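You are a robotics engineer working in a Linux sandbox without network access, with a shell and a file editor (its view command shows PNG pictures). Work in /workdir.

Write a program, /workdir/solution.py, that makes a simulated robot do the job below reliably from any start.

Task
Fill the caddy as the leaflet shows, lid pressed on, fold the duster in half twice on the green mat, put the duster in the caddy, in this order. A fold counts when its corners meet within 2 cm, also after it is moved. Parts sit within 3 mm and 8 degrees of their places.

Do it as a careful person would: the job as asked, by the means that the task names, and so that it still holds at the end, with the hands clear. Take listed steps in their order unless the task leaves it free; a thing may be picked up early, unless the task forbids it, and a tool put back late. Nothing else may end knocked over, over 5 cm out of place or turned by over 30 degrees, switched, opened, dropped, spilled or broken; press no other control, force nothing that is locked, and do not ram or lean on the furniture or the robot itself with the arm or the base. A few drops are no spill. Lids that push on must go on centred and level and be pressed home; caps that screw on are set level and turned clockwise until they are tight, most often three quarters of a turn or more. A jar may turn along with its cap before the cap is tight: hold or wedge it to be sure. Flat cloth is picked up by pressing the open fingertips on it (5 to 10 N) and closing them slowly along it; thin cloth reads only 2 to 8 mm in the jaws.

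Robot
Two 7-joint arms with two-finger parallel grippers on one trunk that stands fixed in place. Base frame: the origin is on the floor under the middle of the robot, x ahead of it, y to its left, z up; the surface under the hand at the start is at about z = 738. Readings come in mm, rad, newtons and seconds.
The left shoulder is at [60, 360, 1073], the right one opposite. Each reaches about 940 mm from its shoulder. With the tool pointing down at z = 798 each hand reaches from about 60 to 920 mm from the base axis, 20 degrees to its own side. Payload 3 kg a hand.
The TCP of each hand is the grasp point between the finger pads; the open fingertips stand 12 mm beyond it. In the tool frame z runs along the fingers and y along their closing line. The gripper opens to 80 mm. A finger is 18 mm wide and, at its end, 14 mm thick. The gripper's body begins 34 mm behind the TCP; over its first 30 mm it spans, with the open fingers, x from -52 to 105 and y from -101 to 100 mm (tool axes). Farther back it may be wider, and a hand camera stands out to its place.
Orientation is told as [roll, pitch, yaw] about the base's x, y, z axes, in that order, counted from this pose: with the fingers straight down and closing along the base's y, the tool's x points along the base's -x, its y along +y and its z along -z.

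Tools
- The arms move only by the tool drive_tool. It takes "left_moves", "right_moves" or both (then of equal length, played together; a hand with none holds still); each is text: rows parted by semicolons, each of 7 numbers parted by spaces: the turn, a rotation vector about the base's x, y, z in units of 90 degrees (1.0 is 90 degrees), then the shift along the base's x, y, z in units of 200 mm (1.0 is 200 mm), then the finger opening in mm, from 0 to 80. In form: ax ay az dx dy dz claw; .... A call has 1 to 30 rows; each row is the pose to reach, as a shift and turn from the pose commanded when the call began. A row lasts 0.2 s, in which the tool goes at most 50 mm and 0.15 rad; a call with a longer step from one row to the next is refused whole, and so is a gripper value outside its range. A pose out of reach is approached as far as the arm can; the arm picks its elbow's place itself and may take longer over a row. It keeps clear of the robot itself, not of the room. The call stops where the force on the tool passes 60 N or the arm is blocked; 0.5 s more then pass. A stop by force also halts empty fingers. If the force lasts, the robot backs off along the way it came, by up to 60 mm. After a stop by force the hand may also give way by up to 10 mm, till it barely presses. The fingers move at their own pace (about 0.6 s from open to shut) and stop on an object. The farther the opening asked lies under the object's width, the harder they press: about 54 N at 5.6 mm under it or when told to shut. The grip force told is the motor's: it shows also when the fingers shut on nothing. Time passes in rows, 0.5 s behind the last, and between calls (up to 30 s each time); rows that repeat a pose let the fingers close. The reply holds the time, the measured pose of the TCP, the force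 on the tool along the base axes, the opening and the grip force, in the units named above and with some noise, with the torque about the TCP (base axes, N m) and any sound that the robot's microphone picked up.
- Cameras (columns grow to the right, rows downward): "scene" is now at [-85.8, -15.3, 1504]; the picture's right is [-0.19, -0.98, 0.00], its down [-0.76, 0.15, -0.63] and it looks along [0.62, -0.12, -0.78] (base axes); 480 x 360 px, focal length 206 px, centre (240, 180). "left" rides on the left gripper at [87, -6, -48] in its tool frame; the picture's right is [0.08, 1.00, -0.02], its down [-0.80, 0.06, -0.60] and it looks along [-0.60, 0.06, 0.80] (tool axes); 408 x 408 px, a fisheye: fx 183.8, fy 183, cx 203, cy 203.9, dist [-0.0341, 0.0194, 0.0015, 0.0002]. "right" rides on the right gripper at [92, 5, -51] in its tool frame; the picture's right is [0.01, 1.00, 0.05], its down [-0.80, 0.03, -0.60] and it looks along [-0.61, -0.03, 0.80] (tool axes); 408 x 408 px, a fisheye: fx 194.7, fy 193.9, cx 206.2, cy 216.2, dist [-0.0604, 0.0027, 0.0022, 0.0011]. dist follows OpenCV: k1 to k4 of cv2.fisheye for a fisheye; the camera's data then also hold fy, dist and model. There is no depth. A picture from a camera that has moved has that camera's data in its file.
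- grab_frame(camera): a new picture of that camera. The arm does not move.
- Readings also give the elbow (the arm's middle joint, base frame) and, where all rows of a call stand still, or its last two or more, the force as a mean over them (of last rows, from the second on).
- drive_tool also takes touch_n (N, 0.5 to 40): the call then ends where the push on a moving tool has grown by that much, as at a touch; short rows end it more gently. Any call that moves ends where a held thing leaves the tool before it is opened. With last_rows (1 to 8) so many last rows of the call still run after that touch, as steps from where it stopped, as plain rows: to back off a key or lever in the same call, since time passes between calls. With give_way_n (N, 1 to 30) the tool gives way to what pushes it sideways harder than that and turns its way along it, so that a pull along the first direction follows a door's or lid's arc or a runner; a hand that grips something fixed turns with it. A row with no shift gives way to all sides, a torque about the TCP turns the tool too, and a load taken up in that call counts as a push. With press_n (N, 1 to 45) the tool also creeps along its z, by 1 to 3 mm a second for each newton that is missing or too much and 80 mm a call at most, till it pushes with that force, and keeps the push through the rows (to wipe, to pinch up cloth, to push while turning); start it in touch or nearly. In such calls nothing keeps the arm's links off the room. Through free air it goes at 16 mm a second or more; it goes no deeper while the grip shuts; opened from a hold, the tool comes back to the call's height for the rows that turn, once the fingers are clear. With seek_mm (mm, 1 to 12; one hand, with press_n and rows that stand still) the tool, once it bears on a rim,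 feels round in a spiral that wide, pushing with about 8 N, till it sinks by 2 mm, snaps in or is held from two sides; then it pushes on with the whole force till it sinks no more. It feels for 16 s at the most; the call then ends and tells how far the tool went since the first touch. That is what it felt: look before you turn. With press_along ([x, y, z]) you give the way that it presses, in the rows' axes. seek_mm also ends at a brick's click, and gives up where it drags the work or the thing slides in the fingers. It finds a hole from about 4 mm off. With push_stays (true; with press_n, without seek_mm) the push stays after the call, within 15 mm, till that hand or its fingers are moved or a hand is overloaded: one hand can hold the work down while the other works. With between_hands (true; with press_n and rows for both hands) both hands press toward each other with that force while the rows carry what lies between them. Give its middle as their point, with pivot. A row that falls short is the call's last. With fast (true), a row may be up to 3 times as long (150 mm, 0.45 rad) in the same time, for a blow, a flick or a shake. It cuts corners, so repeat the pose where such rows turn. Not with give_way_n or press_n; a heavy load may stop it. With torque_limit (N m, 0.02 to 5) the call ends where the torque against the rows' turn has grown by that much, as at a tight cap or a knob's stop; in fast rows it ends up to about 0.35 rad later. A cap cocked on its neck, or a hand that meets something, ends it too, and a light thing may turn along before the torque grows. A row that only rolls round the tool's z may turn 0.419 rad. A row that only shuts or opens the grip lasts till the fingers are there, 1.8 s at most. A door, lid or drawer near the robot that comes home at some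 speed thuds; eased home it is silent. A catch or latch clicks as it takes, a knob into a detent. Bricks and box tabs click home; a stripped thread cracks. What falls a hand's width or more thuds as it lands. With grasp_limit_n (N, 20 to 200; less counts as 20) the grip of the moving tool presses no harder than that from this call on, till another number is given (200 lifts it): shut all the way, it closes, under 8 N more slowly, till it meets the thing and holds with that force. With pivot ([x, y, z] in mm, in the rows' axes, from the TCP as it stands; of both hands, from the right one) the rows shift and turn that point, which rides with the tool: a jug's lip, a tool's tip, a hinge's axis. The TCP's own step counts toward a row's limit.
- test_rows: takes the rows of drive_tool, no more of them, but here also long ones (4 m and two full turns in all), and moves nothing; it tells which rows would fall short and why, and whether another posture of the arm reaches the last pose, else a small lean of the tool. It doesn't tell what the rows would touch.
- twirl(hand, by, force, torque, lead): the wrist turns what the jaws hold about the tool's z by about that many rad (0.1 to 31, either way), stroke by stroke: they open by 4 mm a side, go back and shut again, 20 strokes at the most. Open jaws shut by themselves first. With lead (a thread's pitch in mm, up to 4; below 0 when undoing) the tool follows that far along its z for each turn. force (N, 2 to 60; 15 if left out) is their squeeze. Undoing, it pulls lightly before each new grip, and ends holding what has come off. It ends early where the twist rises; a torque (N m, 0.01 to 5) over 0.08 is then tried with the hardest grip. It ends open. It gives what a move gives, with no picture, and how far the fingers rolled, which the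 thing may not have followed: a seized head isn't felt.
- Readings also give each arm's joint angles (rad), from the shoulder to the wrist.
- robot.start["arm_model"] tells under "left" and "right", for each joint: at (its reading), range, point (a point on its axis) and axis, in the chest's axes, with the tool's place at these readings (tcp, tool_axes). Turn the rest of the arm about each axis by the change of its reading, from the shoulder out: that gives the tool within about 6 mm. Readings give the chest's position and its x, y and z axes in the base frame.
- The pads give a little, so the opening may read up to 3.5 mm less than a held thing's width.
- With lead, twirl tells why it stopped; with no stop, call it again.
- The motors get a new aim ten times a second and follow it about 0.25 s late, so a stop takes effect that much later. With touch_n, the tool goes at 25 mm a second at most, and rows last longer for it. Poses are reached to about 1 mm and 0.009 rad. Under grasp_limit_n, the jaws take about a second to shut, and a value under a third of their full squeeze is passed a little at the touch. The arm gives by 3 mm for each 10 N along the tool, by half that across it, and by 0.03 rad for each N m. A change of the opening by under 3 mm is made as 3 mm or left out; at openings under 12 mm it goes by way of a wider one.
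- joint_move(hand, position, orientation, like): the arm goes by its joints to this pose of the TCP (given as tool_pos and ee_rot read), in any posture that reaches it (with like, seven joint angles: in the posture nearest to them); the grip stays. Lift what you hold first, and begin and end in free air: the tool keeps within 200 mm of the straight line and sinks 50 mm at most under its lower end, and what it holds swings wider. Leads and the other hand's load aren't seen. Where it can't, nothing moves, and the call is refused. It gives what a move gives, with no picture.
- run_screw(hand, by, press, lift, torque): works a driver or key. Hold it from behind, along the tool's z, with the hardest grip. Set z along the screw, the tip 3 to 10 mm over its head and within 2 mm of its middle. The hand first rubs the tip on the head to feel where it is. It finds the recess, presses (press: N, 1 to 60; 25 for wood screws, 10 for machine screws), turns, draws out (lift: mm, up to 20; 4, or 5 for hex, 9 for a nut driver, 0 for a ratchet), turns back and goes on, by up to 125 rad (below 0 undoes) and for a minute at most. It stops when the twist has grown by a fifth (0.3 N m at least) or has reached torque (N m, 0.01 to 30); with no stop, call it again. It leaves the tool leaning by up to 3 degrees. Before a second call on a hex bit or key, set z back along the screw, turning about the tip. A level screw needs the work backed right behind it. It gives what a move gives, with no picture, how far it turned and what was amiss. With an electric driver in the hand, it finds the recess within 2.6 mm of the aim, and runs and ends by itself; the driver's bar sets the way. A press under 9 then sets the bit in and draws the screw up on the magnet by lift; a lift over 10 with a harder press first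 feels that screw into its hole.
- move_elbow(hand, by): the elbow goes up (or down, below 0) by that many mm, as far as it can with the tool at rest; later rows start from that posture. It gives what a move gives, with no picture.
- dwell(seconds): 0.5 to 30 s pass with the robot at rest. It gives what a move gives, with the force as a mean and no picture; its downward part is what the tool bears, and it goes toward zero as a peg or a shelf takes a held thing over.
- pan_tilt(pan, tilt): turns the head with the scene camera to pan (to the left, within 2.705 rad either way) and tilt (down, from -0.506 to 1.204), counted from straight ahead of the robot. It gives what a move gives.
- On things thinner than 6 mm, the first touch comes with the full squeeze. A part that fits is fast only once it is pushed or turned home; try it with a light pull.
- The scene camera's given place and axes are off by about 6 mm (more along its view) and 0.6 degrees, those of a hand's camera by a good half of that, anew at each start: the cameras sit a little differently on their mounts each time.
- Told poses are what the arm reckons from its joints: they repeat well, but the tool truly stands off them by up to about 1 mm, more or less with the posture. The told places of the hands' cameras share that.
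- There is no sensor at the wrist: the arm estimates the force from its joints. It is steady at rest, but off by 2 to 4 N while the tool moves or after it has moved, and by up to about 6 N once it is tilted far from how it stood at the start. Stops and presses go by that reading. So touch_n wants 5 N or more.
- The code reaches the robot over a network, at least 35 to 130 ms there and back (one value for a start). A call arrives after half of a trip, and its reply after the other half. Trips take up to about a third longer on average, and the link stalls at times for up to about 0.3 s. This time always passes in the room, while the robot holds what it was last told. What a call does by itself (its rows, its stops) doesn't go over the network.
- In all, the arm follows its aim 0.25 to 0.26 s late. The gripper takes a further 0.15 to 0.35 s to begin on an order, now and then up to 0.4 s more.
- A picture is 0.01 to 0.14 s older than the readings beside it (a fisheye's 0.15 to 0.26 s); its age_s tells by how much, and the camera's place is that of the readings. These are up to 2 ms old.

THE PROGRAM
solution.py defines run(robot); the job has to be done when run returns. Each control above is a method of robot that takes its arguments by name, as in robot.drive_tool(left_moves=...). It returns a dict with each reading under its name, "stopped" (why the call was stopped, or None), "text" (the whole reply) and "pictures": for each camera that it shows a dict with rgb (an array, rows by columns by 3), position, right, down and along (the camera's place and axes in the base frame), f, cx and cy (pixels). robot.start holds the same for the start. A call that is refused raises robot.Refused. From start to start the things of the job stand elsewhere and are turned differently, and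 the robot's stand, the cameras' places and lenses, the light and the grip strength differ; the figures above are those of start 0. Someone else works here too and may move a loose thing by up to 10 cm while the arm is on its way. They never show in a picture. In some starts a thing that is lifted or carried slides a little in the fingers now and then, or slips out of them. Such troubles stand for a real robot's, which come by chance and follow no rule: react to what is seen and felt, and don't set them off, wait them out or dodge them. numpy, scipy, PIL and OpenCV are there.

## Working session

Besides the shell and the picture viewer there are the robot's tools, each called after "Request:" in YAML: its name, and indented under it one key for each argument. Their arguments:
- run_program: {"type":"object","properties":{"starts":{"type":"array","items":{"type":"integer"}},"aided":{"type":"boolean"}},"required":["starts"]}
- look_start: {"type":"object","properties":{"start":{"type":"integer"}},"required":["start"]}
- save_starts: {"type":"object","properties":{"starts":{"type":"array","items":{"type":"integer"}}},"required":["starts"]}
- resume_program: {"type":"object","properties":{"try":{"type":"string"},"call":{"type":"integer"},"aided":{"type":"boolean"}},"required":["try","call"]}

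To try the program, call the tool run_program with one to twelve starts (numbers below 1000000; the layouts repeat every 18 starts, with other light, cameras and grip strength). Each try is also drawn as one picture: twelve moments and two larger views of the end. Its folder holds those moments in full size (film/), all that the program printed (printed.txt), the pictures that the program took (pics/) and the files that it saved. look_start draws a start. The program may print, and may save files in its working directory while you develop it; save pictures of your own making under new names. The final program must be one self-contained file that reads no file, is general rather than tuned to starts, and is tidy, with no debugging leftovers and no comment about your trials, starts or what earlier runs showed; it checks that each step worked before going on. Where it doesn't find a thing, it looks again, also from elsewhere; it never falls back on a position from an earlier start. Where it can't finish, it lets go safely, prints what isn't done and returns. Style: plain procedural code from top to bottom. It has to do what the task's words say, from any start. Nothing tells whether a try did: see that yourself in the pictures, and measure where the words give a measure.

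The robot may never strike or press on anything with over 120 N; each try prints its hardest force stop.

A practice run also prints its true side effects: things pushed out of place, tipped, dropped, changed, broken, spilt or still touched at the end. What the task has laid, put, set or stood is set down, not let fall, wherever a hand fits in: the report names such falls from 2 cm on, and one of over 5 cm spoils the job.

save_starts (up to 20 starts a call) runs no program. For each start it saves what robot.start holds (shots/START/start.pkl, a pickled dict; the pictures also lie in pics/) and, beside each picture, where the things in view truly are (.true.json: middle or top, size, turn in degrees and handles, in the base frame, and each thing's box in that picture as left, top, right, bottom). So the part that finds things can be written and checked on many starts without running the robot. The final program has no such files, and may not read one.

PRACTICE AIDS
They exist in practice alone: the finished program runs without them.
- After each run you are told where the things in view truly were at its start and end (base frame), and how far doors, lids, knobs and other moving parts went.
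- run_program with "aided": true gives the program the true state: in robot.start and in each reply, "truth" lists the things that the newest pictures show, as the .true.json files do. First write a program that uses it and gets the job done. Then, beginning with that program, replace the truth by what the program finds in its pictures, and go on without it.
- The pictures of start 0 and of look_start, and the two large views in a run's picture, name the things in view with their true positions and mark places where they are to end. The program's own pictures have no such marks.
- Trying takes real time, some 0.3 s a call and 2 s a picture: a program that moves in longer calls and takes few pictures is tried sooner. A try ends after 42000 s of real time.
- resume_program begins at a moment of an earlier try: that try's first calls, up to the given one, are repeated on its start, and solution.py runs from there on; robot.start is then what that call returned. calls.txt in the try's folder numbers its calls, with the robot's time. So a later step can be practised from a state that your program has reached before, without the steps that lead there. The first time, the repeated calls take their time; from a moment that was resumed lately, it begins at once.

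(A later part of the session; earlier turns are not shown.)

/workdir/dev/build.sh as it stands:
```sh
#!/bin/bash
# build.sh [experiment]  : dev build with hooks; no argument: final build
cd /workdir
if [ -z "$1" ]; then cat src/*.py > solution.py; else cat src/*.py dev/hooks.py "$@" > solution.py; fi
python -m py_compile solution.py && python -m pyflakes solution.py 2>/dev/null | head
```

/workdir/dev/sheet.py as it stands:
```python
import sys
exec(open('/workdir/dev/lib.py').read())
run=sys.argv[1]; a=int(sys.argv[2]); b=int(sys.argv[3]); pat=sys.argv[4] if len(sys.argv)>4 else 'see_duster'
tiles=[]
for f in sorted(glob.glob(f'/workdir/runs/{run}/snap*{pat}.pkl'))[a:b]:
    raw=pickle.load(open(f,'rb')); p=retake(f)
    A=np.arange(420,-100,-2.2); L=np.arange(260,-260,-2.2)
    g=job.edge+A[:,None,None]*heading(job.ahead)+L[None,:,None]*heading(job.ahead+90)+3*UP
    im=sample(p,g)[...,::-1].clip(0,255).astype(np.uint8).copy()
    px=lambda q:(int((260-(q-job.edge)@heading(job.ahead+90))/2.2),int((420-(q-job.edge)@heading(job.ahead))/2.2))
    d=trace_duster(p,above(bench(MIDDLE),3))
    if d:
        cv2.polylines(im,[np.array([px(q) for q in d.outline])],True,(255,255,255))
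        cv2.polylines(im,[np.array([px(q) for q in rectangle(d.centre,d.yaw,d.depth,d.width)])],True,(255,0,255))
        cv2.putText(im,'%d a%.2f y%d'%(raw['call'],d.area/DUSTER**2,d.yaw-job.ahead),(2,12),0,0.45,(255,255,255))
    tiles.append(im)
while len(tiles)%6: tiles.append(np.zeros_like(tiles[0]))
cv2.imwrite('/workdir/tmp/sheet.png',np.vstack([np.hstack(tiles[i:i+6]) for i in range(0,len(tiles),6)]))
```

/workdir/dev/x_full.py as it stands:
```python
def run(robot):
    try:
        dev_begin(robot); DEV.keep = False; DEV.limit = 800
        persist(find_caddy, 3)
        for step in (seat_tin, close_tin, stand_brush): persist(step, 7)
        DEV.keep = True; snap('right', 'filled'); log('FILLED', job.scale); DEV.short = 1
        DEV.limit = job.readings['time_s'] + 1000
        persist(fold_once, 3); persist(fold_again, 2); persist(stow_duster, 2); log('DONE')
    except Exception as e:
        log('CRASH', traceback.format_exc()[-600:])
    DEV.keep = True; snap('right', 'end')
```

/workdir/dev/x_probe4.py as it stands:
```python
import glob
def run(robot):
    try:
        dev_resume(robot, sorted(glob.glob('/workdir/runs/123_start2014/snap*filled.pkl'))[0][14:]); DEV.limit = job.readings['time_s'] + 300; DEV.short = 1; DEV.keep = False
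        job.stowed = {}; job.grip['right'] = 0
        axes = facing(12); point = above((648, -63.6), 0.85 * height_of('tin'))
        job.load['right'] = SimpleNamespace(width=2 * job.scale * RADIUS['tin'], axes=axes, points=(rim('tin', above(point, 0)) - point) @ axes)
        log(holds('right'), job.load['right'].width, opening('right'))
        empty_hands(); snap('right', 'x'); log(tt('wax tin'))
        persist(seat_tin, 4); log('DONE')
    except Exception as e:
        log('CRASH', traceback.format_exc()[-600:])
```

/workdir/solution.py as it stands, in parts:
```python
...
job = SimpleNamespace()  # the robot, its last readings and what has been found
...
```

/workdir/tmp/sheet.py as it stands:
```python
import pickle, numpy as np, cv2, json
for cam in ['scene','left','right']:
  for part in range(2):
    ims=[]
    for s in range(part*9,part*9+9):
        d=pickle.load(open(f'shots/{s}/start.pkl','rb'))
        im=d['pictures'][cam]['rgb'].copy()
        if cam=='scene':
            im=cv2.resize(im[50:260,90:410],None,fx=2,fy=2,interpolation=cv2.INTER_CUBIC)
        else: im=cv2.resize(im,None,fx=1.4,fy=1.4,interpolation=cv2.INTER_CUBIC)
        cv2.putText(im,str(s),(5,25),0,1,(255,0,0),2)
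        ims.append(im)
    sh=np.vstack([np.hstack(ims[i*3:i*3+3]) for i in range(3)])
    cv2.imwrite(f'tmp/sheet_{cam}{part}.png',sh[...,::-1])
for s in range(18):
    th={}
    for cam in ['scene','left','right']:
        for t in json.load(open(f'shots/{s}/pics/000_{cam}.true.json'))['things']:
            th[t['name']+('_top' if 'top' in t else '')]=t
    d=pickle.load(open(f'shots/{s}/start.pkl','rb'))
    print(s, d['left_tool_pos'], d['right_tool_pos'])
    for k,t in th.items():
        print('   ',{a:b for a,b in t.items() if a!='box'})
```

```bash
cd /workdir && cut -c1-170 runs/131_start2014/log.txt; cat runs/131_start2014/calls.txt | tail -3
```

```text
[0 113] True 56.72 53.80
[3 116] CRASH Traceback (most recent call last):
  File "solution.py", line 1712, in run
    empty_hands(); snap('right', 'x'); log(tt('wax tin'))
    ~~~~~~~~~~~^^
  File "solution.py", line 1603, in empty_hands
    spot = open_spot(BETWEEN_HANDS, 130)
  File "solution.py", line 391, in open_spot
    return above(job.grid[peak(space - 0.15 * np.linalg.norm(job.grid - above(near, 0), axis=-1))], 0)
                 ^^^^^^^^
AttributeError: 'types.SimpleNamespace' object has no attribute 'grid'. Did you mean: 'grip'?

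82 114.3 s drive_tool
83 115.1 s drive_tool
84 116.1 s drive_tool
```

```bash
cd /workdir && sed -i "s/job.stowed = {}; job.grip\['right'\] = 0/job.stowed = {}; job.grip['right'] = 0; job.grid = level_grid(above((650, -50), 0), 750, CELL)/" dev/x_probe4.py && dev/build.sh dev/x_probe4.py && grep -c "job.grid = level_grid" solution.py
```

```text
2
```

Request:
resume_program:
  try: "122_start2014"
  call: 84
  aided: true

```text
start 2014: the program ran to its end; ended at 178 s after 52 calls; force stops 0; side effects: none; picture: runs/132_start2014/film.png
truly, at the start (base frame, mm): wax tin middle [648.0, -63.0, 757.0], turned 142.0 degrees; wax brush middle [678.0, 169.0, 746.0], turned 164.0 degrees; tin lid middle [698.0, 20.0, 742.0], turned 146.0 degrees; duster middle [543.0, 117.0, 754.0], its own corners [[642.0, 167.0, 738.0], [638.0, 95.0, 751.0], [471.0, 103.0, 737.0], [520.0, 213.0, 737.0]], 24% lying open; green mat top [698.0, -147.0, 736.0], turned -97.0 degrees; caddy top [574.0, -455.0, 742.0], turned -106.0 degrees; caddy middle [538.0, -444.0, 752.0], turned -106.0 degrees; ladder rung middle [495.0, -675.0, 835.0], turned -85.0 degrees; ladder rung middle [439.0, -681.0, 835.0], turned -85.0 degrees; waxing caddy leaflet middle [910.0, -160.0, 861.0], turned -97.0 degrees; ladder rung middle [383.0, -686.0, 835.0], turned -85.0 degrees
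truly, at the end (base frame, mm): wax tin middle [455.0, -368.0, 769.0], turned 112.0 degrees; wax brush middle [678.0, 169.0, 746.0], turned 164.0 degrees; tin lid middle [698.0, 20.0, 742.0], turned 146.0 degrees; duster middle [543.0, 117.0, 754.0], its own corners [[642.0, 167.0, 738.0], [638.0, 95.0, 751.0], [471.0, 103.0, 737.0], [520.0, 213.0, 737.0]], 24% lying open; green mat top [698.0, -147.0, 736.0], turned -97.0 degrees; caddy top [585.0, -458.0, 742.0], turned -108.0 degrees; caddy middle [549.0, -447.0, 752.0], turned -108.0 degrees; ladder rung middle [495.0, -675.0, 835.0], turned -85.0 degrees; ladder rung middle [439.0, -681.0, 835.0], turned -85.0 degrees; rung stand middle [439.0, -681.0, 750.0], turned 5.0 degrees; ladder rung middle [383.0, -686.0, 835.0], turned -85.0 degrees; waxing caddy leaflet middle [910.0, -160.0, 861.0], turned -97.0 degrees
```

```bash
cd /workdir && cut -c1-170 runs/132_start2014/log.txt
```

```text
[0 117] True 56.72 51.00
[5 120] STOP arrive<travel<travel_to_best stopped in row 11 (right hand): the held thing left the tool; the commanded pose is now the measured one
[9 129] ([537.0, -218.0, 757.0], 0, [736.0, 778.0])
[22 141] wound right [0.9,-0.7,-0.9,2.4,-0.6,1.3,0.3]
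[24 145] unwound right [0.1,-0.,0.,2.,0.,1.2,0.1]
[27 151] tin seen False False
[40 165] width tin 54.00 54.00
[43 170] touched [0.1,-0.1,0.6] [-1.4,-1.2,-0.4]
[44 171] pressed [-0.1,0.1,0.5] [-2.1,-1.2,1.] 54.00
[52 178] tin seen [0.4,-0.5,54.2] [-0.7,-0.8,0.]
[52 178] DONE
```

```bash
cd /workdir && sed -i "s/job.readings\['time_s'\] + 1000/job.readings['time_s'] + 1600/" dev/x_full.py && dev/build.sh dev/x_full.py && tail -9 solution.py && python -c "print([s%18 for s in range(3006,3018)])"
```

```text
        dev_begin(robot); DEV.keep = False; DEV.limit = 800
        persist(find_caddy, 3)
        for step in (seat_tin, close_tin, stand_brush): persist(step, 7)
        DEV.keep = True; snap('right', 'filled'); log('FILLED', job.scale); DEV.short = 1
        DEV.limit = job.readings['time_s'] + 1600
        persist(fold_once, 3); persist(fold_again, 2); persist(stow_duster, 2); log('DONE')
    except Exception as e:
        log('CRASH', traceback.format_exc()[-600:])
    DEV.keep = True; snap('right', 'end')
[0, 1, 2, 3, 4, 5, 6, 7, 8, 9, 10, 11]
```

Request:
run_program:
  starts: [3012,3013,3014,3015,3016,3017,3018,3019,3020,3021,3022,3023]
  aided: true

```text
start 3012: the program ran to its end; ended at 785 s after 457 calls; force stops 0; side effects: none; picture: runs/133_start3012/film.png
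truly, at the start (base frame, mm): wax tin middle [706.0, 62.0, 757.0], turned -147.0 degrees; wax brush middle [740.0, 178.0, 746.0], turned 3.0 degrees; tin lid middle [887.0, 116.0, 742.0], turned -8.0 degrees; duster middle [587.0, 98.0, 753.0], its own corners [[691.0, 126.0, 737.0], [692.0, 27.0, 737.0], [520.0, 129.0, 760.0], [506.0, 218.0, 739.0]], 31% lying open; green mat top [771.0, -138.0, 736.0], turned -96.0 degrees; caddy top [646.0, -425.0, 743.0], turned -79.0 degrees; caddy middle [611.0, -432.0, 752.0], turned -79.0 degrees; ladder rung middle [513.0, -650.0, 836.0], turned -96.0 degrees
truly, at the end (base frame, mm): wax tin middle [497.0, -408.0, 769.0], turned -150.0 degrees; wax brush middle [515.0, -506.0, 801.0], turned -16.0 degrees; tin lid middle [497.0, -408.0, 787.0], turned 27.0 degrees; duster middle [649.0, -430.0, 747.0], its own corners [[575.0, -381.0, 749.0], [574.0, -377.0, 747.0], [574.0, -375.0, 745.0], [570.0, -373.0, 743.0]], 26% lying open; green mat top [771.0, -138.0, 736.0], turned -96.0 degrees; caddy top [646.0, -425.0, 743.0], turned -79.0 degrees; ladder rung middle [513.0, -650.0, 836.0], turned -96.0 degrees; ladder rung middle [569.0, -656.0, 836.0], turned -96.0 degrees; caddy middle [611.0, -432.0, 752.0], turned -79.0 degrees; ladder rung middle [625.0, -661.0, 836.0], turned -96.0 degrees; rung stand middle [569.0, -656.0, 751.0], turned -6.0 degrees

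start 3013: the program ran to its end; ended at 956 s after 567 calls; force stops 0; side effects: none; picture: runs/133_start3013/film.png
truly, at the start (base frame, mm): wax tin middle [528.0, 79.0, 754.0], turned 141.0 degrees; wax brush middle [574.0, 293.0, 744.0], turned 172.0 degrees; tin lid middle [811.0, 321.0, 740.0], turned 24.0 degrees; duster middle [414.0, 208.0, 752.0], its own corners [[457.0, 262.0, 736.0], [508.0, 205.0, 748.0], [330.0, 180.0, 736.0], [374.0, 290.0, 736.0]], 22% lying open; green mat top [635.0, -18.0, 735.0], turned -89.0 degrees; caddy top [571.0, -303.0, 741.0], turned -83.0 degrees; waxing caddy leaflet middle [806.0, -32.0, 860.0], turned -94.0 degrees; caddy middle [536.0, -307.0, 749.0], turned -83.0 degrees
truly, at the end (base frame, mm): wax tin middle [422.0, -281.0, 766.0], turned 142.0 degrees; wax brush middle [435.0, -379.0, 798.0], turned 47.0 degrees; tin lid middle [422.0, -281.0, 784.0], turned 27.0 degrees; duster middle [571.0, -317.0, 748.0], its own corners [[509.0, -257.0, 756.0], [508.0, -257.0, 754.0], [499.0, -252.0, 756.0], [501.0, -258.0, 748.0]], 27% lying open; green mat top [635.0, -18.0, 735.0], turned -89.0 degrees; caddy top [569.0, -308.0, 741.0], turned -83.0 degrees; ladder rung middle [490.0, -554.0, 838.0], turned -89.0 degrees; ladder rung middle [432.0, -555.0, 838.0], turned -89.0 degrees; ladder rung middle [548.0, -553.0, 838.0], turned -89.0 degrees; caddy middle [534.0, -312.0, 749.0], turned -83.0 degrees; rung stand middle [490.0, -554.0, 749.0], turned 1.0 degrees

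start 3014: the program ran to its end; ended at 1500 s after 816 calls; force stops 0; side effects: none; picture: runs/133_start3014/film.png
truly, at the start (base frame, mm): wax tin middle [735.0, 284.0, 755.0], turned 65.0 degrees; wax brush middle [624.0, 268.0, 745.0], turned 8.0 degrees; tin lid middle [856.0, 320.0, 741.0], turned 71.0 degrees; duster middle [484.0, 256.0, 754.0], its own corners [[562.0, 300.0, 736.0], [580.0, 221.0, 747.0], [412.0, 252.0, 737.0], [437.0, 340.0, 737.0]], 23% lying open; green mat top [684.0, -43.0, 735.0], turned -90.0 degrees; caddy top [596.0, -329.0, 741.0], turned -98.0 degrees; caddy middle [560.0, -324.0, 750.0], turned -98.0 degrees
truly, at the end (base frame, mm): wax tin middle [460.0, -265.0, 767.0], turned 56.0 degrees; wax brush middle [446.0, -364.0, 799.0], turned 158.0 degrees; tin lid middle [460.0, -265.0, 786.0], turned 74.0 degrees; duster middle [437.0, 73.0, 736.0], its own corners [[580.0, 151.0, 748.0], [296.0, 132.0, 716.0], [304.0, 130.0, 697.0], [575.0, 142.0, 737.0]], 48% lying open; green mat top [684.0, -43.0, 735.0], turned -90.0 degrees; caddy top [596.0, -329.0, 741.0], turned -98.0 degrees; waxing caddy leaflet middle [902.0, -58.0, 858.0], turned -89.0 degrees
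Attempt 1 to fold once failed: a hand did not get to its place.
Attempt 1 to fold again failed: the second fold went wrong.
Attempt 2 to fold again failed: the second fold went wrong.

start 3015: the program ran to its end; ended at 952 s after 549 calls; force stops 0; side effects: none; picture: runs/133_start3015/film.png
truly, at the start (base frame, mm): wax tin middle [799.0, 218.0, 771.0], turned 64.0 degrees; wax brush middle [712.0, 328.0, 761.0], turned 12.0 degrees; tin lid middle [919.0, 406.0, 757.0], turned 69.0 degrees; duster middle [577.0, 325.0, 770.0], its own corners [[663.0, 383.0, 753.0], [667.0, 296.0, 763.0], [507.0, 305.0, 753.0], [541.0, 417.0, 753.0]], 24% lying open; green mat top [793.0, 21.0, 752.0], turned -86.0 degrees; caddy top [739.0, -258.0, 758.0], turned -78.0 degrees; caddy middle [706.0, -266.0, 766.0], turned -78.0 degrees; ladder rung middle [677.0, -522.0, 863.0], turned -86.0 degrees; ladder rung middle [614.0, -526.0, 863.0], turned -86.0 degrees; ladder rung middle [739.0, -518.0, 863.0], turned -86.0 degrees; waxing caddy leaflet middle [997.0, -61.0, 875.0], turned -100.0 degrees
truly, at the end (base frame, mm): wax tin middle [594.0, -251.0, 782.0], turned 129.0 degrees; wax brush middle [611.0, -344.0, 812.0], turned 19.0 degrees; tin lid middle [594.0, -251.0, 800.0], turned 59.0 degrees; duster middle [734.0, -264.0, 762.0], its own corners [[661.0, -219.0, 765.0], [659.0, -211.0, 763.0], [653.0, -215.0, 763.0], [654.0, -211.0, 759.0]], 26% lying open; green mat top [793.0, 21.0, 752.0], turned -86.0 degrees; caddy top [735.0, -268.0, 758.0], turned -80.0 degrees; ladder rung middle [614.0, -526.0, 863.0], turned -86.0 degrees; ladder rung middle [677.0, -522.0, 863.0], turned -86.0 degrees; ladder rung middle [739.0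, -518.0, 863.0], turned -86.0 degrees; rung stand middle [677.0, -522.0, 768.0], turned 4.0 degrees; caddy middle [702.0, -275.0, 766.0], turned -80.0 degrees
Attempt 1 to seat tin failed: stopped in row 7 (right hand): the held thing left the tool; the commanded pose is now the measured one.
Attempt 1 to close tin failed: stopped in row 15 (left hand): the held thing left the tool; the commanded pose is now the measured one.

start 3016: the program ran to its end; ended at 176 s after 125 calls; force stops 0; side effects: none; picture: runs/133_start3016/film.png
truly, at the start (base frame, mm): wax tin middle [824.0, 336.0, 772.0], turned -36.0 degrees; wax brush middle [622.0, 233.0, 760.0], turned 173.0 degrees; tin lid middle [799.0, 179.0, 756.0], turned -146.0 degrees; duster middle [461.0, 161.0, 769.0], its own corners [[516.0, 231.0, 751.0], [550.0, 148.0, 762.0], [403.0, 149.0, 751.0], [389.0, 234.0, 751.0]], 21% lying open; green mat top [692.0, -75.0, 751.0], turned -88.0 degrees; caddy top [613.0, -346.0, 757.0], turned -72.0 degrees; caddy middle [577.0, -357.0, 766.0], turned -72.0 degrees; waxing caddy leaflet middle [915.0, -120.0, 875.0], turned -88.0 degrees; ladder rung middle [622.0, -614.0, 853.0], turned -88.0 degrees; ladder rung middle [564.0, -616.0, 853.0], turned -88.0 degrees
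truly, at the end (base frame, mm): wax tin middle [824.0, 336.0, 772.0], turned -36.0 degrees; wax brush middle [622.0, 233.0, 760.0], turned 173.0 degrees; tin lid middle [799.0, 179.0, 756.0], turned -146.0 degrees; duster middle [461.0, 161.0, 769.0], its own corners [[516.0, 231.0, 751.0], [550.0, 148.0, 762.0], [403.0, 149.0, 751.0], [389.0, 234.0, 751.0]], 21% lying open; green mat top [692.0, -75.0, 751.0], turned -88.0 degrees; caddy top [613.0, -346.0, 757.0], turned -72.0 degrees; caddy middle [577.0, -357.0, 766.0], turned -72.0 degrees; ladder rung middle [506.0, -618.0, 853.0], turned -88.0 degrees; ladder rung middle [564.0, -616.0, 853.0], turned -88.0 degrees; ladder rung middle [622.0, -614.0, 853.0], turned -88.0 degrees; rung stand middle [564.0, -616.0, 765.0], turned 2.0 degrees
Attempt 1 to find caddy failed: stopped in row 1 (right hand): the arm was blocked (arm near the robot's body); the commanded pose is now the measured one.
Attempt 2 to find caddy failed: stopped in row 1 (right hand): the arm was blocked (arm near the robot's body); the commanded pose is now the measured one.
Attempt 3 to find caddy failed: stopped in row 1 (right hand): the arm was blocked (arm near the robot's body); the commanded pose is now the measured one.

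start 3017: the program ran to its end; ended at 1373 s after 705 calls; force stops 0; side effects: none; picture: runs/133_start3017/film.png
truly, at the start (base frame, mm): wax tin middle [807.0, 125.0, 764.0], turned 43.0 degrees; wax brush middle [637.0, 148.0, 753.0], turned -3.0 degrees; tin lid middle [572.0, -24.0, 750.0], turned 38.0 degrees; duster middle [484.0, 120.0, 760.0], its own corners [[601.0, 132.0, 745.0], [566.0, 69.0, 758.0], [379.0, 121.0, 745.0], [454.0, 218.0, 745.0]], 26% lying open; green mat top [633.0, -169.0, 744.0], turned -102.0 degrees; caddy top [486.0, -431.0, 750.0], turned -108.0 degrees; caddy middle [453.0, -420.0, 759.0], turned -108.0 degrees; waxing caddy leaflet middle [795.0, -324.0, 878.0], turned -101.0 degrees; ladder rung middle [376.0, -662.0, 857.0], turned -102.0 degrees; ladder rung middle [438.0, -675.0, 857.0], turned -102.0 degrees
truly, at the end (base frame, mm): wax tin middle [370.0, -348.0, 775.0], turned 39.0 degrees; wax brush middle [339.0, -440.0, 806.0], turned 148.0 degrees; tin lid middle [370.0, -348.0, 793.0], turned 31.0 degrees; duster middle [434.0, 104.0, 746.0], its own corners [[322.0, 189.0, 707.0], [314.0, 198.0, 717.0], [585.0, 153.0, 745.0], [588.0, 135.0, 745.0]], 48% lying open; green mat top [633.0, -169.0, 744.0], turned -102.0 degrees; caddy top [488.0, -432.0, 750.0], turned -108.0 degrees
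Attempt 1 to fold once failed: a hand did not get to its place.
Attempt 1 to fold again failed: the second fold went wrong.
Attempt 2 to fold again failed: the second fold went wrong.

start 3018: the program ran to its end; ended at 992 s after 593 calls; force stops 0; side effects: none; picture: runs/133_start3018/film.png
truly, at the start (base frame, mm): wax tin middle [888.0, 204.0, 760.0], turned 60.0 degrees; wax brush middle [621.0, 274.0, 750.0], turned 11.0 degrees; tin lid middle [775.0, 309.0, 746.0], turned 46.0 degrees; duster middle [476.0, 214.0, 761.0], its own corners [[521.0, 299.0, 745.0], [576.0, 223.0, 747.0], [407.0, 204.0, 741.0], [427.0, 289.0, 741.0]], 23% lying open; green mat top [694.0, -35.0, 741.0], turned -88.0 degrees; caddy top [596.0, -336.0, 746.0], turned -93.0 degrees; caddy middle [560.0, -334.0, 755.0], turned -93.0 degrees; waxing caddy leaflet middle [856.0, -145.0, 869.0], turned -95.0 degrees
truly, at the end (base frame, mm): wax tin middle [459.0, -289.0, 772.0], turned 123.0 degrees; wax brush middle [459.0, -386.0, 803.0], turned 14.0 degrees; tin lid middle [459.0, -289.0, 790.0], turned -120.0 degrees; duster middle [599.0, -343.0, 752.0], its own corners [[533.0, -276.0, 750.0], [532.0, -277.0, 748.0], [535.0, -276.0, 757.0], [537.0, -275.0, 753.0]], 26% lying open; green mat top [694.0, -35.0, 741.0], turned -88.0 degrees; caddy top [600.0, -334.0, 746.0], turned -90.0 degrees; ladder rung middle [500.0, -577.0, 850.0], turned -88.0 degrees; ladder rung middle [562.0, -575.0, 850.0], turned -88.0 degrees; ladder rung middle [624.0, -572.0, 850.0], turned -88.0 degrees; caddy middle [565.0, -333.0, 755.0], turned -90.0 degrees; rung stand middle [562.0, -575.0, 756.0], turned 2.0 degrees
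Attempt 1 to seat tin failed: stopped in row 18 (left hand): the held thing left the tool; the commanded pose is now the measured one.
Attempt 2 to seat tin failed: stopped in row 7 (left hand): the held thing left the tool; the commanded pose is now the measured one.
Attempt 1 to close tin failed: stopped in row 28 (left hand): the held thing left the tool; the commanded pose is now the measured one.

start 3019: the program ran to its end; ended at 2015 s after 972 calls; force stops 0; side effects: none; picture: runs/133_start3019/film.png
truly, at the start (base frame, mm): wax tin middle [543.0, -93.0, 765.0], turned -13.0 degrees; wax brush middle [731.0, 134.0, 754.0], turned 161.0 degrees; tin lid middle [926.0, 189.0, 751.0], turned -145.0 degrees; duster middle [568.0, 167.0, 764.0], its own corners [[636.0, 223.0, 746.0], [651.0, 135.0, 749.0], [543.0, 186.0, 793.0], [555.0, 267.0, 746.0]], 21% lying open; green mat top [733.0, -182.0, 745.0], turned -100.0 degrees; caddy top [588.0, -450.0, 751.0], turned -93.0 degrees; caddy middle [553.0, -448.0, 760.0], turned -93.0 degrees; waxing caddy leaflet middle [935.0, -249.0, 883.0], turned -97.0 degrees; ladder rung middle [550.0, -693.0, 852.0], turned -100.0 degrees; ladder rung middle [490.0, -682.0, 852.0], turned -100.0 degrees; ladder rung middle [430.0, -672.0, 852.0], turned -100.0 degrees
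truly, at the end (base frame, mm): wax tin middle [452.0, -401.0, 776.0], turned -14.0 degrees; wax brush middle [448.0, -497.0, 807.0], turned 21.0 degrees; tin lid middle [452.0, -401.0, 794.0], turned -149.0 degrees; duster middle [594.0, 92.0, 747.0], its own corners [[727.0, -61.0, 746.0], [749.0, 228.0, 746.0], [461.0, 245.0, 750.0], [437.0, -42.0, 746.0]], 98% lying open; green mat top [733.0, -182.0, 745.0], turned -100.0 degrees; caddy top [590.0, -451.0, 751.0], turned -93.0 degrees; waxing caddy leaflet middle [935.0, -249.0, 883.0], turned -97.0 degrees; caddy middle [555.0, -449.0, 760.0], turned -93.0 degrees
Attempt 1 to seat tin failed: stopped in row 15 (right hand): the held thing left the tool; the commanded pose is now the measured one.
Attempt 2 to seat tin failed: the fingers do not hold the part.
Attempt 1 to fold once failed: the duster did not fall open.

start 3020: the program ran to its end; ended at 1086 s after 588 calls; force stops 0; side effects: none; picture: runs/133_start3020/film.png
truly, at the start (base frame, mm): wax tin middle [853.0, 136.0, 765.0], turned -134.0 degrees; wax brush middle [661.0, 111.0, 755.0], turned -1.0 degrees; tin lid middle [748.0, 190.0, 751.0], turned 10.0 degrees; duster middle [523.0, 129.0, 766.0], its own corners [[612.0, 175.0, 747.0], [607.0, 85.0, 757.0], [452.0, 141.0, 747.0], [495.0, 217.0, 747.0]], 21% lying open; green mat top [669.0, -206.0, 746.0], turned -100.0 degrees; caddy top [514.0, -472.0, 752.0], turned -96.0 degrees; waxing caddy leaflet middle [809.0, -162.0, 881.0], turned -92.0 degrees; caddy middle [480.0, -468.0, 760.0], turned -96.0 degrees
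truly, at the end (base frame, mm): wax tin middle [382.0, -415.0, 776.0], turned -108.0 degrees; wax brush middle [371.0, -510.0, 807.0], turned -3.0 degrees; tin lid middle [382.0, -415.0, 794.0], turned 38.0 degrees; duster middle [514.0, -476.0, 755.0], its own corners [[458.0, -408.0, 757.0], [457.0, -401.0, 755.0], [461.0, -398.0, 754.0], [466.0, -400.0, 752.0]], 25% lying open; green mat top [669.0, -206.0, 746.0], turned -100.0 degrees; caddy top [514.0, -472.0, 752.0], turned -96.0 degrees; caddy middle [480.0, -469.0, 760.0], turned -96.0 degrees; ladder rung middle [428.0, -707.0, 855.0], turned -100.0 degrees; ladder rung middle [367.0, -696.0, 855.0], turned -100.0 degrees; ladder rung middle [488.0, -717.0, 855.0], turned -100.0 degrees

start 3021: the program ran to its end; ended at 878 s after 515 calls; force stops 0; side effects: none; picture: runs/133_start3021/film.png
truly, at the start (base frame, mm): wax tin middle [682.0, 60.0, 761.0], turned 41.0 degrees; wax brush middle [565.0, 227.0, 750.0], turned -157.0 degrees; tin lid middle [772.0, 384.0, 746.0], turned -57.0 degrees; duster middle [459.0, 109.0, 756.0], its own corners [[508.0, 204.0, 742.0], [549.0, 133.0, 751.0], [396.0, 77.0, 742.0], [348.0, 111.0, 742.0]], 25% lying open; green mat top [781.0, -5.0, 741.0], turned -58.0 degrees; caddy top [856.0, -287.0, 747.0], turned -41.0 degrees; caddy middle [832.0, -314.0, 756.0], turned -41.0 degrees
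truly, at the end (base frame, mm): wax tin middle [733.0, -376.0, 773.0], turned 130.0 degrees; wax brush middle [809.0, -442.0, 805.0], turned 50.0 degrees; tin lid middle [733.0, -376.0, 792.0], turned 6.0 degrees; duster middle [866.0, -301.0, 750.0], its own corners [[772.0, -297.0, 752.0], [777.0, -299.0, 749.0], [774.0, -302.0, 748.0], [777.0, -301.0, 754.0]], 26% lying open; green mat top [781.0, -5.0, 741.0], turned -58.0 degrees; caddy top [862.0, -296.0, 747.0], turned -41.0 degrees
Attempt 1 to seat tin failed: the fingers do not hold the part.

start 3022: the program ran to its end; ended at 1012 s after 594 calls; force stops 0; side effects: none; picture: runs/133_start3022/film.png
truly, at the start (base frame, mm): wax tin middle [648.0, -63.0, 757.0], turned 142.0 degrees; wax brush middle [678.0, 169.0, 746.0], turned 164.0 degrees; tin lid middle [698.0, 20.0, 742.0], turned 146.0 degrees; duster middle [543.0, 117.0, 754.0], its own corners [[642.0, 167.0, 738.0], [638.0, 95.0, 751.0], [471.0, 103.0, 737.0], [520.0, 213.0, 737.0]], 24% lying open; green mat top [698.0, -147.0, 736.0], turned -97.0 degrees; caddy top [574.0, -454.0, 742.0], turned -106.0 degrees; caddy middle [538.0, -444.0, 752.0], turned -106.0 degrees; waxing caddy leaflet middle [910.0, -160.0, 861.0], turned -97.0 degrees
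truly, at the end (base frame, mm): wax tin middle [443.0, -368.0, 769.0], turned 129.0 degrees; wax brush middle [413.0, -468.0, 803.0], turned 178.0 degrees; tin lid middle [443.0, -368.0, 789.0], turned 152.0 degrees; duster middle [575.0, -458.0, 746.0], its own corners [[533.0, -376.0, 749.0], [536.0, -372.0, 747.0], [535.0, -372.0, 745.0], [537.0, -371.0, 743.0]], 26% lying open; green mat top [698.0, -147.0, 736.0], turned -97.0 degrees; caddy top [574.0, -456.0, 742.0], turned -107.0 degrees; caddy middle [538.0, -445.0, 752.0], turned -107.0 degrees; ladder rung middle [495.0, -675.0, 835.0], turned -85.0 degrees; ladder rung middle [439.0, -681.0, 835.0], turned -85.0 degrees; ladder rung middle [383.0, -686.0, 835.0], turned -85.0 degrees; rung stand middle [439.0, -681.0, 750.0], turned 5.0 degrees
Attempt 1 to close tin failed: the fingers do not hold the part.

start 3023: the program ran to its end; ended at 1113 s after 639 calls; force stops 0; side effects: none; picture: runs/133_start3023/film.png
truly, at the start (base frame, mm): wax tin middle [659.0, 151.0, 763.0], turned -3.0 degrees; wax brush middle [672.0, 280.0, 753.0], turned 14.0 degrees; tin lid middle [737.0, 314.0, 749.0], turned -15.0 degrees; duster middle [529.0, 208.0, 762.0], its own corners [[579.0, 247.0, 745.0], [627.0, 206.0, 759.0], [449.0, 179.0, 745.0], [446.0, 217.0, 745.0]], 24% lying open; green mat top [760.0, -25.0, 744.0], turned -85.0 degrees; caddy top [681.0, -349.0, 750.0], turned -101.0 degrees; caddy middle [647.0, -342.0, 758.0], turned -101.0 degrees; waxing caddy leaflet middle [960.0, 9.0, 880.0], turned -87.0 degrees
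truly, at the end (base frame, mm): wax tin middle [560.0, -285.0, 774.0], turned -1.0 degrees; wax brush middle [542.0, -377.0, 805.0], turned 26.0 degrees; tin lid middle [560.0, -285.0, 792.0], turned -24.0 degrees; duster middle [690.0, -360.0, 755.0], its own corners [[638.0, -280.0, 757.0], [636.0, -281.0, 756.0], [664.0, -280.0, 756.0], [632.0, -273.0, 751.0]], 27% lying open; green mat top [760.0, -25.0, 744.0], turned -85.0 degrees; caddy top [686.0, -353.0, 750.0], turned -101.0 degrees; ladder rung middle [599.0, -575.0, 843.0], turned -85.0 degrees; ladder rung middle [654.0, -570.0, 843.0], turned -85.0 degrees; ladder rung middle [710.0, -566.0, 843.0], turned -85.0 degrees; caddy middle [652.0, -346.0, 758.0], turned -101.0 degrees; rung stand middle [654.0, -570.0, 758.0], turned 5.0 degrees
Attempt 1 to close tin failed: stopped in row 21 (left hand): the held thing left the tool; the commanded pose is now the measured one.
```

```bash
cd /workdir && python dev/summ.py 133 | sed -E 's/<STOP[^>]*>//g; s/<SETBACK@[0-9]+ (seat_tin|close_tin)[^>]*>//g' | cut -c1-900; cut -c1-220 runs/133_start3016/log.txt | head -14
```

```text
3012:  FILLED@222/336s .52 .94 sk4(4) sk5(6) p(44 2.4 2.4) ONCE@331:[2,2] strip[2,2] sc(35 2.8 2.8)=[2,4] TWICE@393:5/4 READY@431:5/4 sc(42 4.6)=4 l(4.4) way135,0,0,0 c0.84 STOWED@455:11/10 DONE
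3013: FILLED@216/330s .51 .57 .95 sk48(8) sk46(41) t sk13(6) sk1(5) t t sk0(5) p(44 2.2 2.2) FELL ONCE@425:[11,13] strip[11,13] SHORT SHORT sc(29 2.5 2.5)=[13,13] TWICE@496:14/14 READY@534:11/10 SHORT SHORT SHORT SHORT FELL sc(29 4.1)=13 l(4) way135,0,0,0 c0.85 STOWED@565:11/11 DONE
3014:  FILLED@219/332s .47 .72 .95 sk8(2) sk5(11) t sk10(12) sk1(2) p(44 2.4 2.4) FELL FELL <SETBACK@386 fold_once a hand did not get to its place> FELL FELL .51 .53 .50 .51 .52 p(44 2.8) drawn .66 .79 t .78 t t .97 sk11(13) sk3(3) t t sk3(5) p(44 2.4 5.9) FELL ONCE@690:[12,15] strip[12,15] sc(35 1.8 1.8)=[14,34] FELL FELL FELL FELL TWICE@750:288/286 <SETBACK@750 fold_again the second fold went wrong> strip[14,15] sc(35 1.8 1.8)=[15,39] FELL FELL FELL FELL TWICE@811:286/285 <SETBACK@811 fold_again the second fold went wrong> CRASH
3015:      FILLED@294/434s .86 t .96 sk16(19) sk5(4) p(44 2.3 2.3) ONCE@416:[1,8] strip[1,9] SHORT SHORT SHORT FELL sc(24 2.8 2.5)=[8,8] FELL TWICE@482:8/7 READY@524:7/7 sc(42 4.4)=7 l(4.3) way135,0,0,0 c1.01 STOWED@547:12/11 DONE
3016:  <SETBACK@36 find_caddy stopped in row 1 (right hand): the arm was blocke>  <SETBACK@78 find_caddy stopped in row 1 (right hand): the arm was blocke>  <SETBACK@120 find_caddy stopped in row 1 (right hand): the arm was blocke> CRASH
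3017: FILLED@207/285s .45 .73 .94 sk5(7) p(44 2.6 5.8) FELL FELL <SETBACK@311 fold_once a hand did not get to its place> .50 .52 .53 .52 p(44 7.4) drawn .58 .58 .97 sk10(10) sk1(1) t t SHORT sk0(1) p(44 5.8 2.6) FELL ONCE@576:[7,11] strip[7,12] SHORT sc(33 1.9 2.2)=[17,38] FELL FELL FELL FELL FELL TWICE@636:287/286 <SETBACK@636 fold_again the second fold went wrong> strip[8,17] SHORT sc(33 1.9 2.6)=[18,36] FELL FELL FELL FELL FELL TWICE@700:283/281 <SETBACK@700 fold_again the second fold went wrong> CRASH
3018:       FILLED@299/445s .40 .56 .80 .93 sk13(10) sk4(7) p(44 2.5 2.2) ONCE@465:[5,6] strip[5,6] sc(35 2.8 2.5)=[4,5] TWICE@530:11/8 READY@568:11/7 sc(42 4.5)=12 l(4.2) way135,0,0,0 c0.71 STOWED@591:10/5 DONE
3019:     FILLED@298/412s .24 .30 .40 .39 .52 .45 .48 .50 .50 p(44 1.8) drawn .21 .21 FELL FELL .22 .22 .22 .21 p(44 1.9) drawn .33 FELL FELL .36 .40 .52 .59 .61 .77 t t .81 t FELL FELL .90 <SETBACK@849 fold_once the duster did not fall open> t t .92 sk13(15) sk8(7) sk7(8) CRASH
3020: FILLED@240/342s .32 .35 .38 .41 .75 t .86 t t .95 sk17(13) sk2(5) p(44 2.2 2.2) ONCE@462:[3,4] strip[3,4] sc(35 2.6 2.5)=[3,5] TWICE@524:11/9 READY@562:13/12 sc(42 4.1)=17 l(4) way135,0,0,0 c0.57 STOWED@586:12/11 DONE
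3021:   FILLED@250/369s .46 .60 .91 t t .96 sk6(4) p(44 2.2 2.2) ONCE@387:[1,3] t strip[2,2] sc(35 2.6 2.6)=[2,4] FELL TWICE@446:9/8 FELL FELL FELL READY@489:8/9 sc(42 4.2)=13 l(4.2) way135,0,0,0 c0.64 STOWED@513:7/6 DONE
3022:  FILLED@239/334s .58 .61 .93 t sk26(27) sk6(6) t t SHORT sk9(7) sk8(8) sk3(3) p(44 2.6 2.2) ONCE@467:[5,6] strip[4,6] sc(35 2.6 2.6)=[2,5] TWICE@529:7/6 READY@567:8/6 sc(42 4.4)=10 l(4.2) way135,0,0,0 c0.76 STOWED@592:9/7 DONE
3023:   FILLED@245/366s .45 .58 .96 sk17(10) sk1(6) sk1(8) sk10(2) sk4(13) t t sk4(11) sk5(2) sk3(9) p(44 2.6 2.4) ONCE@511:[6,24] strip[6,24] sc(35 2.6 2.6)=[2,24] TWICE@576:32/32 READY@614:32/31 sc(42 3.7)=30 l(3.5) way135,0,0,0 c0.73 STOWED@637:33/32 DONE
[36 46] STOP arrive<travel<travel_to_best stopped in row 1 (right hand): the arm was blocked (arm near the robot's body); the commanded pose is now the 
[36 47] SETBACK find_caddy stopped in row 1 (right hand): the arm was blocked (arm near the robot's body); the comman
[53 69] wound right [0.8,-0.7,-0.8,2.4,-0.5,1.3,0.3]
[55 72] unwound right [0.1,-0.,0.,2.,-0.,1.2,0.1]
[78 106] STOP arrive<travel<travel_to_best stopped in row 1 (right hand): the arm was blocked (arm near the robot's body); the commanded pose is now the 
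[78 108] SETBACK find_caddy stopped in row 1 (right hand): the arm was blocked (arm near the robot's body); the comman
[95 129] wound right [0.9,-0.7,-0.9,2.4,-0.5,1.3,0.3]
[97 132] unwound right [0.1,-0.,-0.,2.,0.,1.2,0.1]
[120 168] STOP arrive<travel<travel_to_best stopped in row 1 (right hand): the arm was blocked (arm near the robot's body); the commanded pose is now the 
[120 169] SETBACK find_caddy stopped in row 1 (right hand): the arm was blocked (arm near the robot's body); the comman
[124 176] CRASH ", line 590, in travel_to_best
    travel(hand, point + back * UP, axes, **options)
    ~~~~~~^^^^^^^^^^^^^^^^^^^^^^^^^^^^^^^^^^^^^^^^^^
  File "solution.py", line 578, in travel
```

```bash
cd /workdir && for s in 3014 3017 3013; do echo == $s; grep -E "FELL|edge|scooped|under|strip|pinched|ONCE" runs/133_start$s/log.txt | sed -E 's/ \[[0-9,]+\]$//' | cut -c1-235 | head -17; done
```

```text
== 3014
[236 356] edge [5.5,2.,0.2]
[380 617] pinched 44.00 2.40 2.40 | [[310,151,1],[311,-142,1],[59,-147,10],[55,146,4]] 0.87
[385 622] FELL arrive<carry<fold_across [-1.1,-1.7,1.8,2.5,1.7,1.8,-2.1] [0.5,0.5,0.2,2.3,0.1,0.5,-1.1]  arm can: row 25 (row 25: the arm would meet the other arm; short by 13.0 mm and 0.0 rad) right_tool_pos: [410.2, -63.1, 754.9] rig
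[386 628] FELL arrive<carry<fold_across [-1.2,-1.7,1.8,2.4,1.7,1.8,-2.1] [0.5,0.5,0.2,2.3,0.1,0.6,-1.1] he arm can: row 1 (row 1: the arm would meet the other arm; short by 3.0 mm and 0.0 rad) right_tool_pos: [425.7, -63.4, 755.4] righ
[387 629] FELL empty_hands<persist [-1.2,-1.7,1.7,2.5,1.6,1.9,-2.1] [0.4,0.4,0.2,2.3,0.2,0.7,-1.1] he arm can: row 3 (row 3: the arm would meet the other arm; short by 15.0 mm and 0.0 rad) right_tool_pos: [426.1, -63.6, 814.6] right_ee
[389 631] FELL empty_hands<persist [-1.2,-1.7,1.7,2.5,1.6,1.9,-2.1] [0.4,0.4,0.2,2.3,0.2,0.7,-1.1] he arm can: row 1 (row 1: the arm would meet the other arm; short by 28.0 mm and 0.0 rad) right_tool_pos: [426.1, -63.4, 814.5] right_ee
[412 666] edge [6.,-15.5,3.]
[517 890] pinched 44.00 2.80 | [[179,146,8],[165,-126,8],[155,-116,11],[176,133,9]] 0.49
[674 1213] pinched 44.00 2.40 5.90 | [[64,153,11],[55,-139,8],[307,-148,1],[310,145,2]] 0.86
[679 1217] FELL arrive<carry<fold_across [-0.3,-1.7,1.4,3.,1.4,1.7,-1.7] [0.3,-0.4,0.8,2.9,0.5,0.6,-1.] row 9 (row 9: joint 2, 4 at its end (1 is at the shoulder); short by 11.0 mm and 0.0 rad) right_tool_pos: [250.5, -71.1, 915.1] rig
[690 1248] ONCE 156.26 305.77 0.95 | [[45,148,13],[52,-139,13],[57,-147,6],[55,143,2]] 0.50
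[718 1298] strip [[325,74,8],[31,59,2],[38,-77,15],[320,-68,15]] | [[327,74,13],[38,66,13],[31,60,6],[321,65,2]] 0.50
[732 1334] under | [[273,70,13],[-12,71,-20],[-4,68,-37],[268,62,2]] 0.48
[737 1346] scooped 35 1.80 1.80 [-0.5,0.7,1.,2.8,-2.5,1.,1.2] [-0.1,0.8,1.,2.6,-2.3,1.,1.] | [[273,70,13],[-6,70,9],[-14,67,-24],[268,62,2]] 0.48
[739 1349] FELL lift_hands<unwind<take_turn [0.1,-0.8,0.8,2.6,-2.7,-0.6,2.1] [-0.3,0.7,1.2,2.7,-2.1,0.9,1.] row 8 (row 8: joint 6, 7 at its end (1 is at the shoulder); short by 21.0 mm and 0.0 rad) right_tool_pos: [272.3, 8.5, 816.2] r
[740 1352] FELL lift_hands<unwind<take_turn [0.,-0.8,0.7,2.6,-2.7,-0.6,2.1] [-0.3,0.7,1.2,2.7,-2.1,0.9,1.] row 1 (row 1: joint 6, 7 at its end (1 is at the shoulder); short by 26.0 mm and 0.0 rad) right_tool_pos: [272.1, 8.4, 816.3] ri
[741 1352] FELL lift_hands<unwind<take_turn [0.1,-0.8,0.7,2.6,-2.7,-0.6,2.1] [-0.3,0.7,1.2,2.7,-2.1,0.9,1.] row 1 (row 1: joint 6, 7 at its end (1 is at the shoulder); short by 26.0 mm and 0.0 rad) right_tool_pos: [272.0, 8.5, 816.3] r
== 3017
[227 314] edge [7.2,7.,0.2]
[305 497] pinched 44.00 2.60 5.80 | [[41,127,0],[293,153,0],[329,-133,0],[82,-162,1]] 0.84
[310 501] FELL arrive<carry<fold_across [-0.6,-1.7,1.6,3.,1.6,1.7,-2.3] [0.6,0.,0.5,2.7,-0.,0.4,-0.3] w 12 (row 12: joint 2, 4 at its end (1 is at the shoulder); short by 10.0 mm and 0.0 rad) right_tool_pos: [241.6, 2.9, 867.6] right_e
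[311 505] FELL arrive<carry<fold_across [-1.,-1.4,1.6,2.8,1.5,1.4,-2.3] [0.5,0.2,0.4,2.6,0.,0.4,-0.5] he arm can: row 5 (row 5: the arm would meet the other arm; short by 16.0 mm and 0.017 rad) right_tool_pos: [329.8, -16.1, 830.3] rig
[334 544] edge [16.,-17.,2.]
[423 770] pinched 44.00 7.40 | [[175,-125,5],[161,-120,1],[152,122,0],[185,131,1]] 0.49
[560 1095] pinched 44.00 5.80 2.60 | [[299,-153,0],[49,-139,2],[60,153,0],[315,142,1]] 0.85
[565 1100] FELL arrive<carry<fold_across [-0.6,-1.7,1.3,3.,1.3,1.8,-2.3] [0.6,-0.2,0.6,2.7,0.2,0.6,-0.4] row 9 (row 9: joint 2, 4 at its end (1 is at the shoulder); short by 21.0 mm and 0.0 rad) right_tool_pos: [224.7, 8.9, 924.2] righ
[576 1129] ONCE 157.19 316.17 0.93 | [[56,-145,3],[49,-143,2],[49,145,0],[59,148,0]] 0.49
[604 1178] strip [[321,73,0],[35,74,11],[34,-69,20],[325,-68,22]] | [[32,65,3],[34,72,2],[322,74,0],[325,62,0]] 0.49
[618 1211] under | [[-3,63,-37],[-3,68,-29],[266,72,0],[269,61,0]] 0.46
[623 1223] scooped 33 1.90 2.20 [-1.2,1.,1.,2.9,-2.8,0.8,0.5] [0.1,0.9,1.,2.4,-2.,1.1,1.1] | [[-15,57,-22],[-10,64,15],[265,80,0],[272,64,0]] 0.48
[624 1223] FELL take_by_faces<fold_over<fold_again [-1.4,0.8,1.3,3.,-2.7,0.7,0.5] [0.,0.8,1.1,2.4,-1.8,1.1,1.1] arm can: row 8 (row 8: the arm would meet the robot's body; short by 3.0 mm and 0.0 rad) right_tool_pos: [276.3, 83.6, 810.
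[625 1226] FELL lift_hands<unwind<take_turn [-1.3,0.8,1.3,3.,-2.7,0.7,0.5] [0.,0.8,1.1,2.4,-1.8,1.1,1.1] arm can: row 1 (row 1: the arm would meet the robot's body; short by 33.0 mm and 0.0 rad) right_tool_pos: [276.3, 83.4, 810.5] rig
[626 1226] FELL lift_hands<unwind<take_turn [-1.4,0.8,1.4,3.,-2.5,0.7,0.5] [0.,0.8,1.1,2.4,-1.8,1.1,1.1] arm can: row 1 (row 1: the arm would meet the robot's body; short by 7.0 mm and 0.0 rad) right_tool_pos: [276.3, 83.5, 810.5] righ
[627 1227] FELL lift_hands<unwind<take_turn [-1.4,0.8,1.4,3.,-2.5,0.7,0.5] [0.,0.8,1.1,2.4,-1.8,1.1,1.1] arm can: row 1 (row 1: the arm would meet the robot's body; short by 35.0 mm and 0.0 rad) right_tool_pos: [276.3, 83.5, 810.5] rig
[629 1230] FELL park<unwind<take_turn [-1.4,0.8,1.4,3.,-2.5,0.7,0.5] [-0.7,0.8,2.2,2.4,-1.2,1.4,0.6] arm can: row 1 (row 1: the arm would meet the robot's body; short by 22.0 mm and 0.087 rad) right_tool_pos: [285.7, 58.7, 1114.7] righ
== 3013
[233 350] edge [9.9,14.,0.8]
[409 673] pinched 44.00 2.20 2.20 | [[307,-151,1],[55,-141,1],[60,150,12],[310,143,1]] 0.87
[414 677] FELL arrive<carry<fold_across [-0.3,-1.7,1.4,3.,1.4,1.7,-1.8] [0.3,-0.4,0.8,2.8,0.5,0.6,-1.] row 7 (row 7: joint 2, 4 at its end (1 is at the shoulder); short by 8.0 mm and 0.0 rad) right_tool_pos: [255.0, -64.5, 914.7] right
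[425 706] ONCE 155.00 318.00 0.93 | [[56,-147,12],[46,-142,8],[52,146,15],[55,143,3]] 0.49
[453 752] strip [[321,68,21],[36,68,14],[35,-75,18],[327,-65,22]] | [[31,59,12],[36,69,8],[325,70,15],[321,69,3]] 0.49
[473 795] under | [[-26,60,10],[-21,71,7],[269,69,15],[266,67,3]] 0.49
[478 807] scooped 29 2.50 2.50 [-0.4,0.6,1.,2.9,-2.5,0.8,1.2] [-0.2,0.9,1.1,2.6,-2.2,1.,1.] | [[-16,56,28],[-13,69,27],[258,68,15],[255,66,3]] 0.47
[550 915] FELL arrive<take_by_faces<lift_by_corners [-0.1,-0.4,-0.2,2.4,-0.1,1.1,-0.3] [-0.,1.2,1.2,2.4,-2.,1.4,0.8] m can: row 18 (row 18: the arm would meet the robot's body; short by 10.0 mm and 0.0 rad) right joints allow a turn ab
[552 921] under | [[-20,1,9],[-21,-1,8],[-30,-2,7],[-21,-2,0]] 0.27
[555 929] scooped 29 4.10 [-0.,1.2,1.2,2.4,-2.,1.3,0.8] | [[-14,2,30],[-13,1,27],[-16,1,31],[-11,1,19]] 0.24
```

```bash
cd /workdir && grep -E "measured|heights|pinched|hang|ONCE|strip|TWICE" runs/133_start3023/log.txt | cut -c1-170; python dev/summ.py 118 | sed -E 's/<[^>]*>//g; s/FILLED[^ ]*//; s/ sk.*//' | awk '{s=$1+0; printf "L%d %s\n", s%18, $0}' | cut -c1-120; python dev/sheet.py 133_start3023 6 24
```

```text
[135 180] STOP arrive<travel<travel_to_best stopped in row 21 (left hand): the held thing left the tool; the commanded pose is now the measured one
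[336 539] measured [285.,289.,281.,275.] 17 | [[34,152,1],[323,141,1],[316,-145,1],[31,-129,13]] 0.96 [289,286,286,281,409,399]
[356 571] measured [283.,289.,283.,277.] 1 | [[37,148,1],[325,137,1],[309,-147,1],[22,-135,13]] 0.95 [288,287,285,284,402,408]
[379 619] measured [284.,290.,281.,276.] 1 | [[37,148,1],[327,140,1],[311,-145,1],[26,-137,15]] 0.95 [290,286,285,286,401,409]
[399 648] measured [290.,291.,285.,279.] 10 | [[35,149,1],[326,141,1],[317,-149,1],[28,-138,15]] 0.97 [291,290,290,288,411,409]
[419 680] measured [283.,287.,281.,276.] 4 | [[36,143,1],[325,142,1],[313,-143,1],[28,-141,15]] 0.94 [289,286,285,285,398,411]
[419 680] heights [9.,5.3,16.8,8.9]
[450 750] measured [281.,277.,282.,290.] 4 | [[316,-149,1],[25,-137,1],[48,146,1],[334,132,15]] 0.95 [291,287,284,282,399,410]
[470 781] measured [284.,278.,286.,292.] 5 | [[321,-152,1],[29,-139,1],[46,149,1],[333,135,15]] 0.96 [292,287,288,288,407,409]
[494 827] measured [285.,277.,287.,288.] 3 | [[314,-154,1],[25,-140,1],[48,147,1],[332,133,15]] 0.95 [289,285,288,287,402,411]
[499 840] pinched 44.00 2.60 2.40 | [[298,-155,1],[47,-143,1],[69,150,1],[320,135,15]] 0.86 [252,251,294,290,381,390]
[503 844] hang 262.61 | [[97,-149,36],[97,-146,33],[111,143,49],[117,137,22]] 0.12 [4,28,290,287,292,284]
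[511 866] ONCE 165.69 309.02 0.90 | [[47,-152,4],[46,-146,5],[61,145,1],[37,139,3]] 0.50 [6,24,292,292,298,286]
[542 928] strip [[312,84,11],[27,63,6],[34,-80,8],[321,-75,13]] | [[24,63,4],[30,64,5],[321,57,1],[312,80,3]] 0.51 [6,24,290,289,297,283]
[576 1007] TWICE 153.12 172.63 0.91 | [[258,86,9],[255,86,8],[268,57,2],[259,82,1]] 0.26 [3,26,32,9,31,9]
L17 197:   .51 .60 .79 t .87
L0 198:   .58 .71 t t .95 t
L1 199:   .44 .57 .94 t
L2 200:   .38 .40 .47 t .57 .71 t .94
L3 201:   FELL .53 .74 t t .95
L5 203:   .56 .78 FELL FELL FELL FELL t SHORT SHORT t .93
L6 204:    .40 .77 t t .96
L7 205:    .44 .48 .53 .76 FELL FELL t FELL FELL t .88
L8 206:   .48 .56 .52 .88 t t .94
L9 207:  .77 .96
L10 208:   .30 .33 .36 .72 t t .92
L15 213:    .45 .64 .94 t
```

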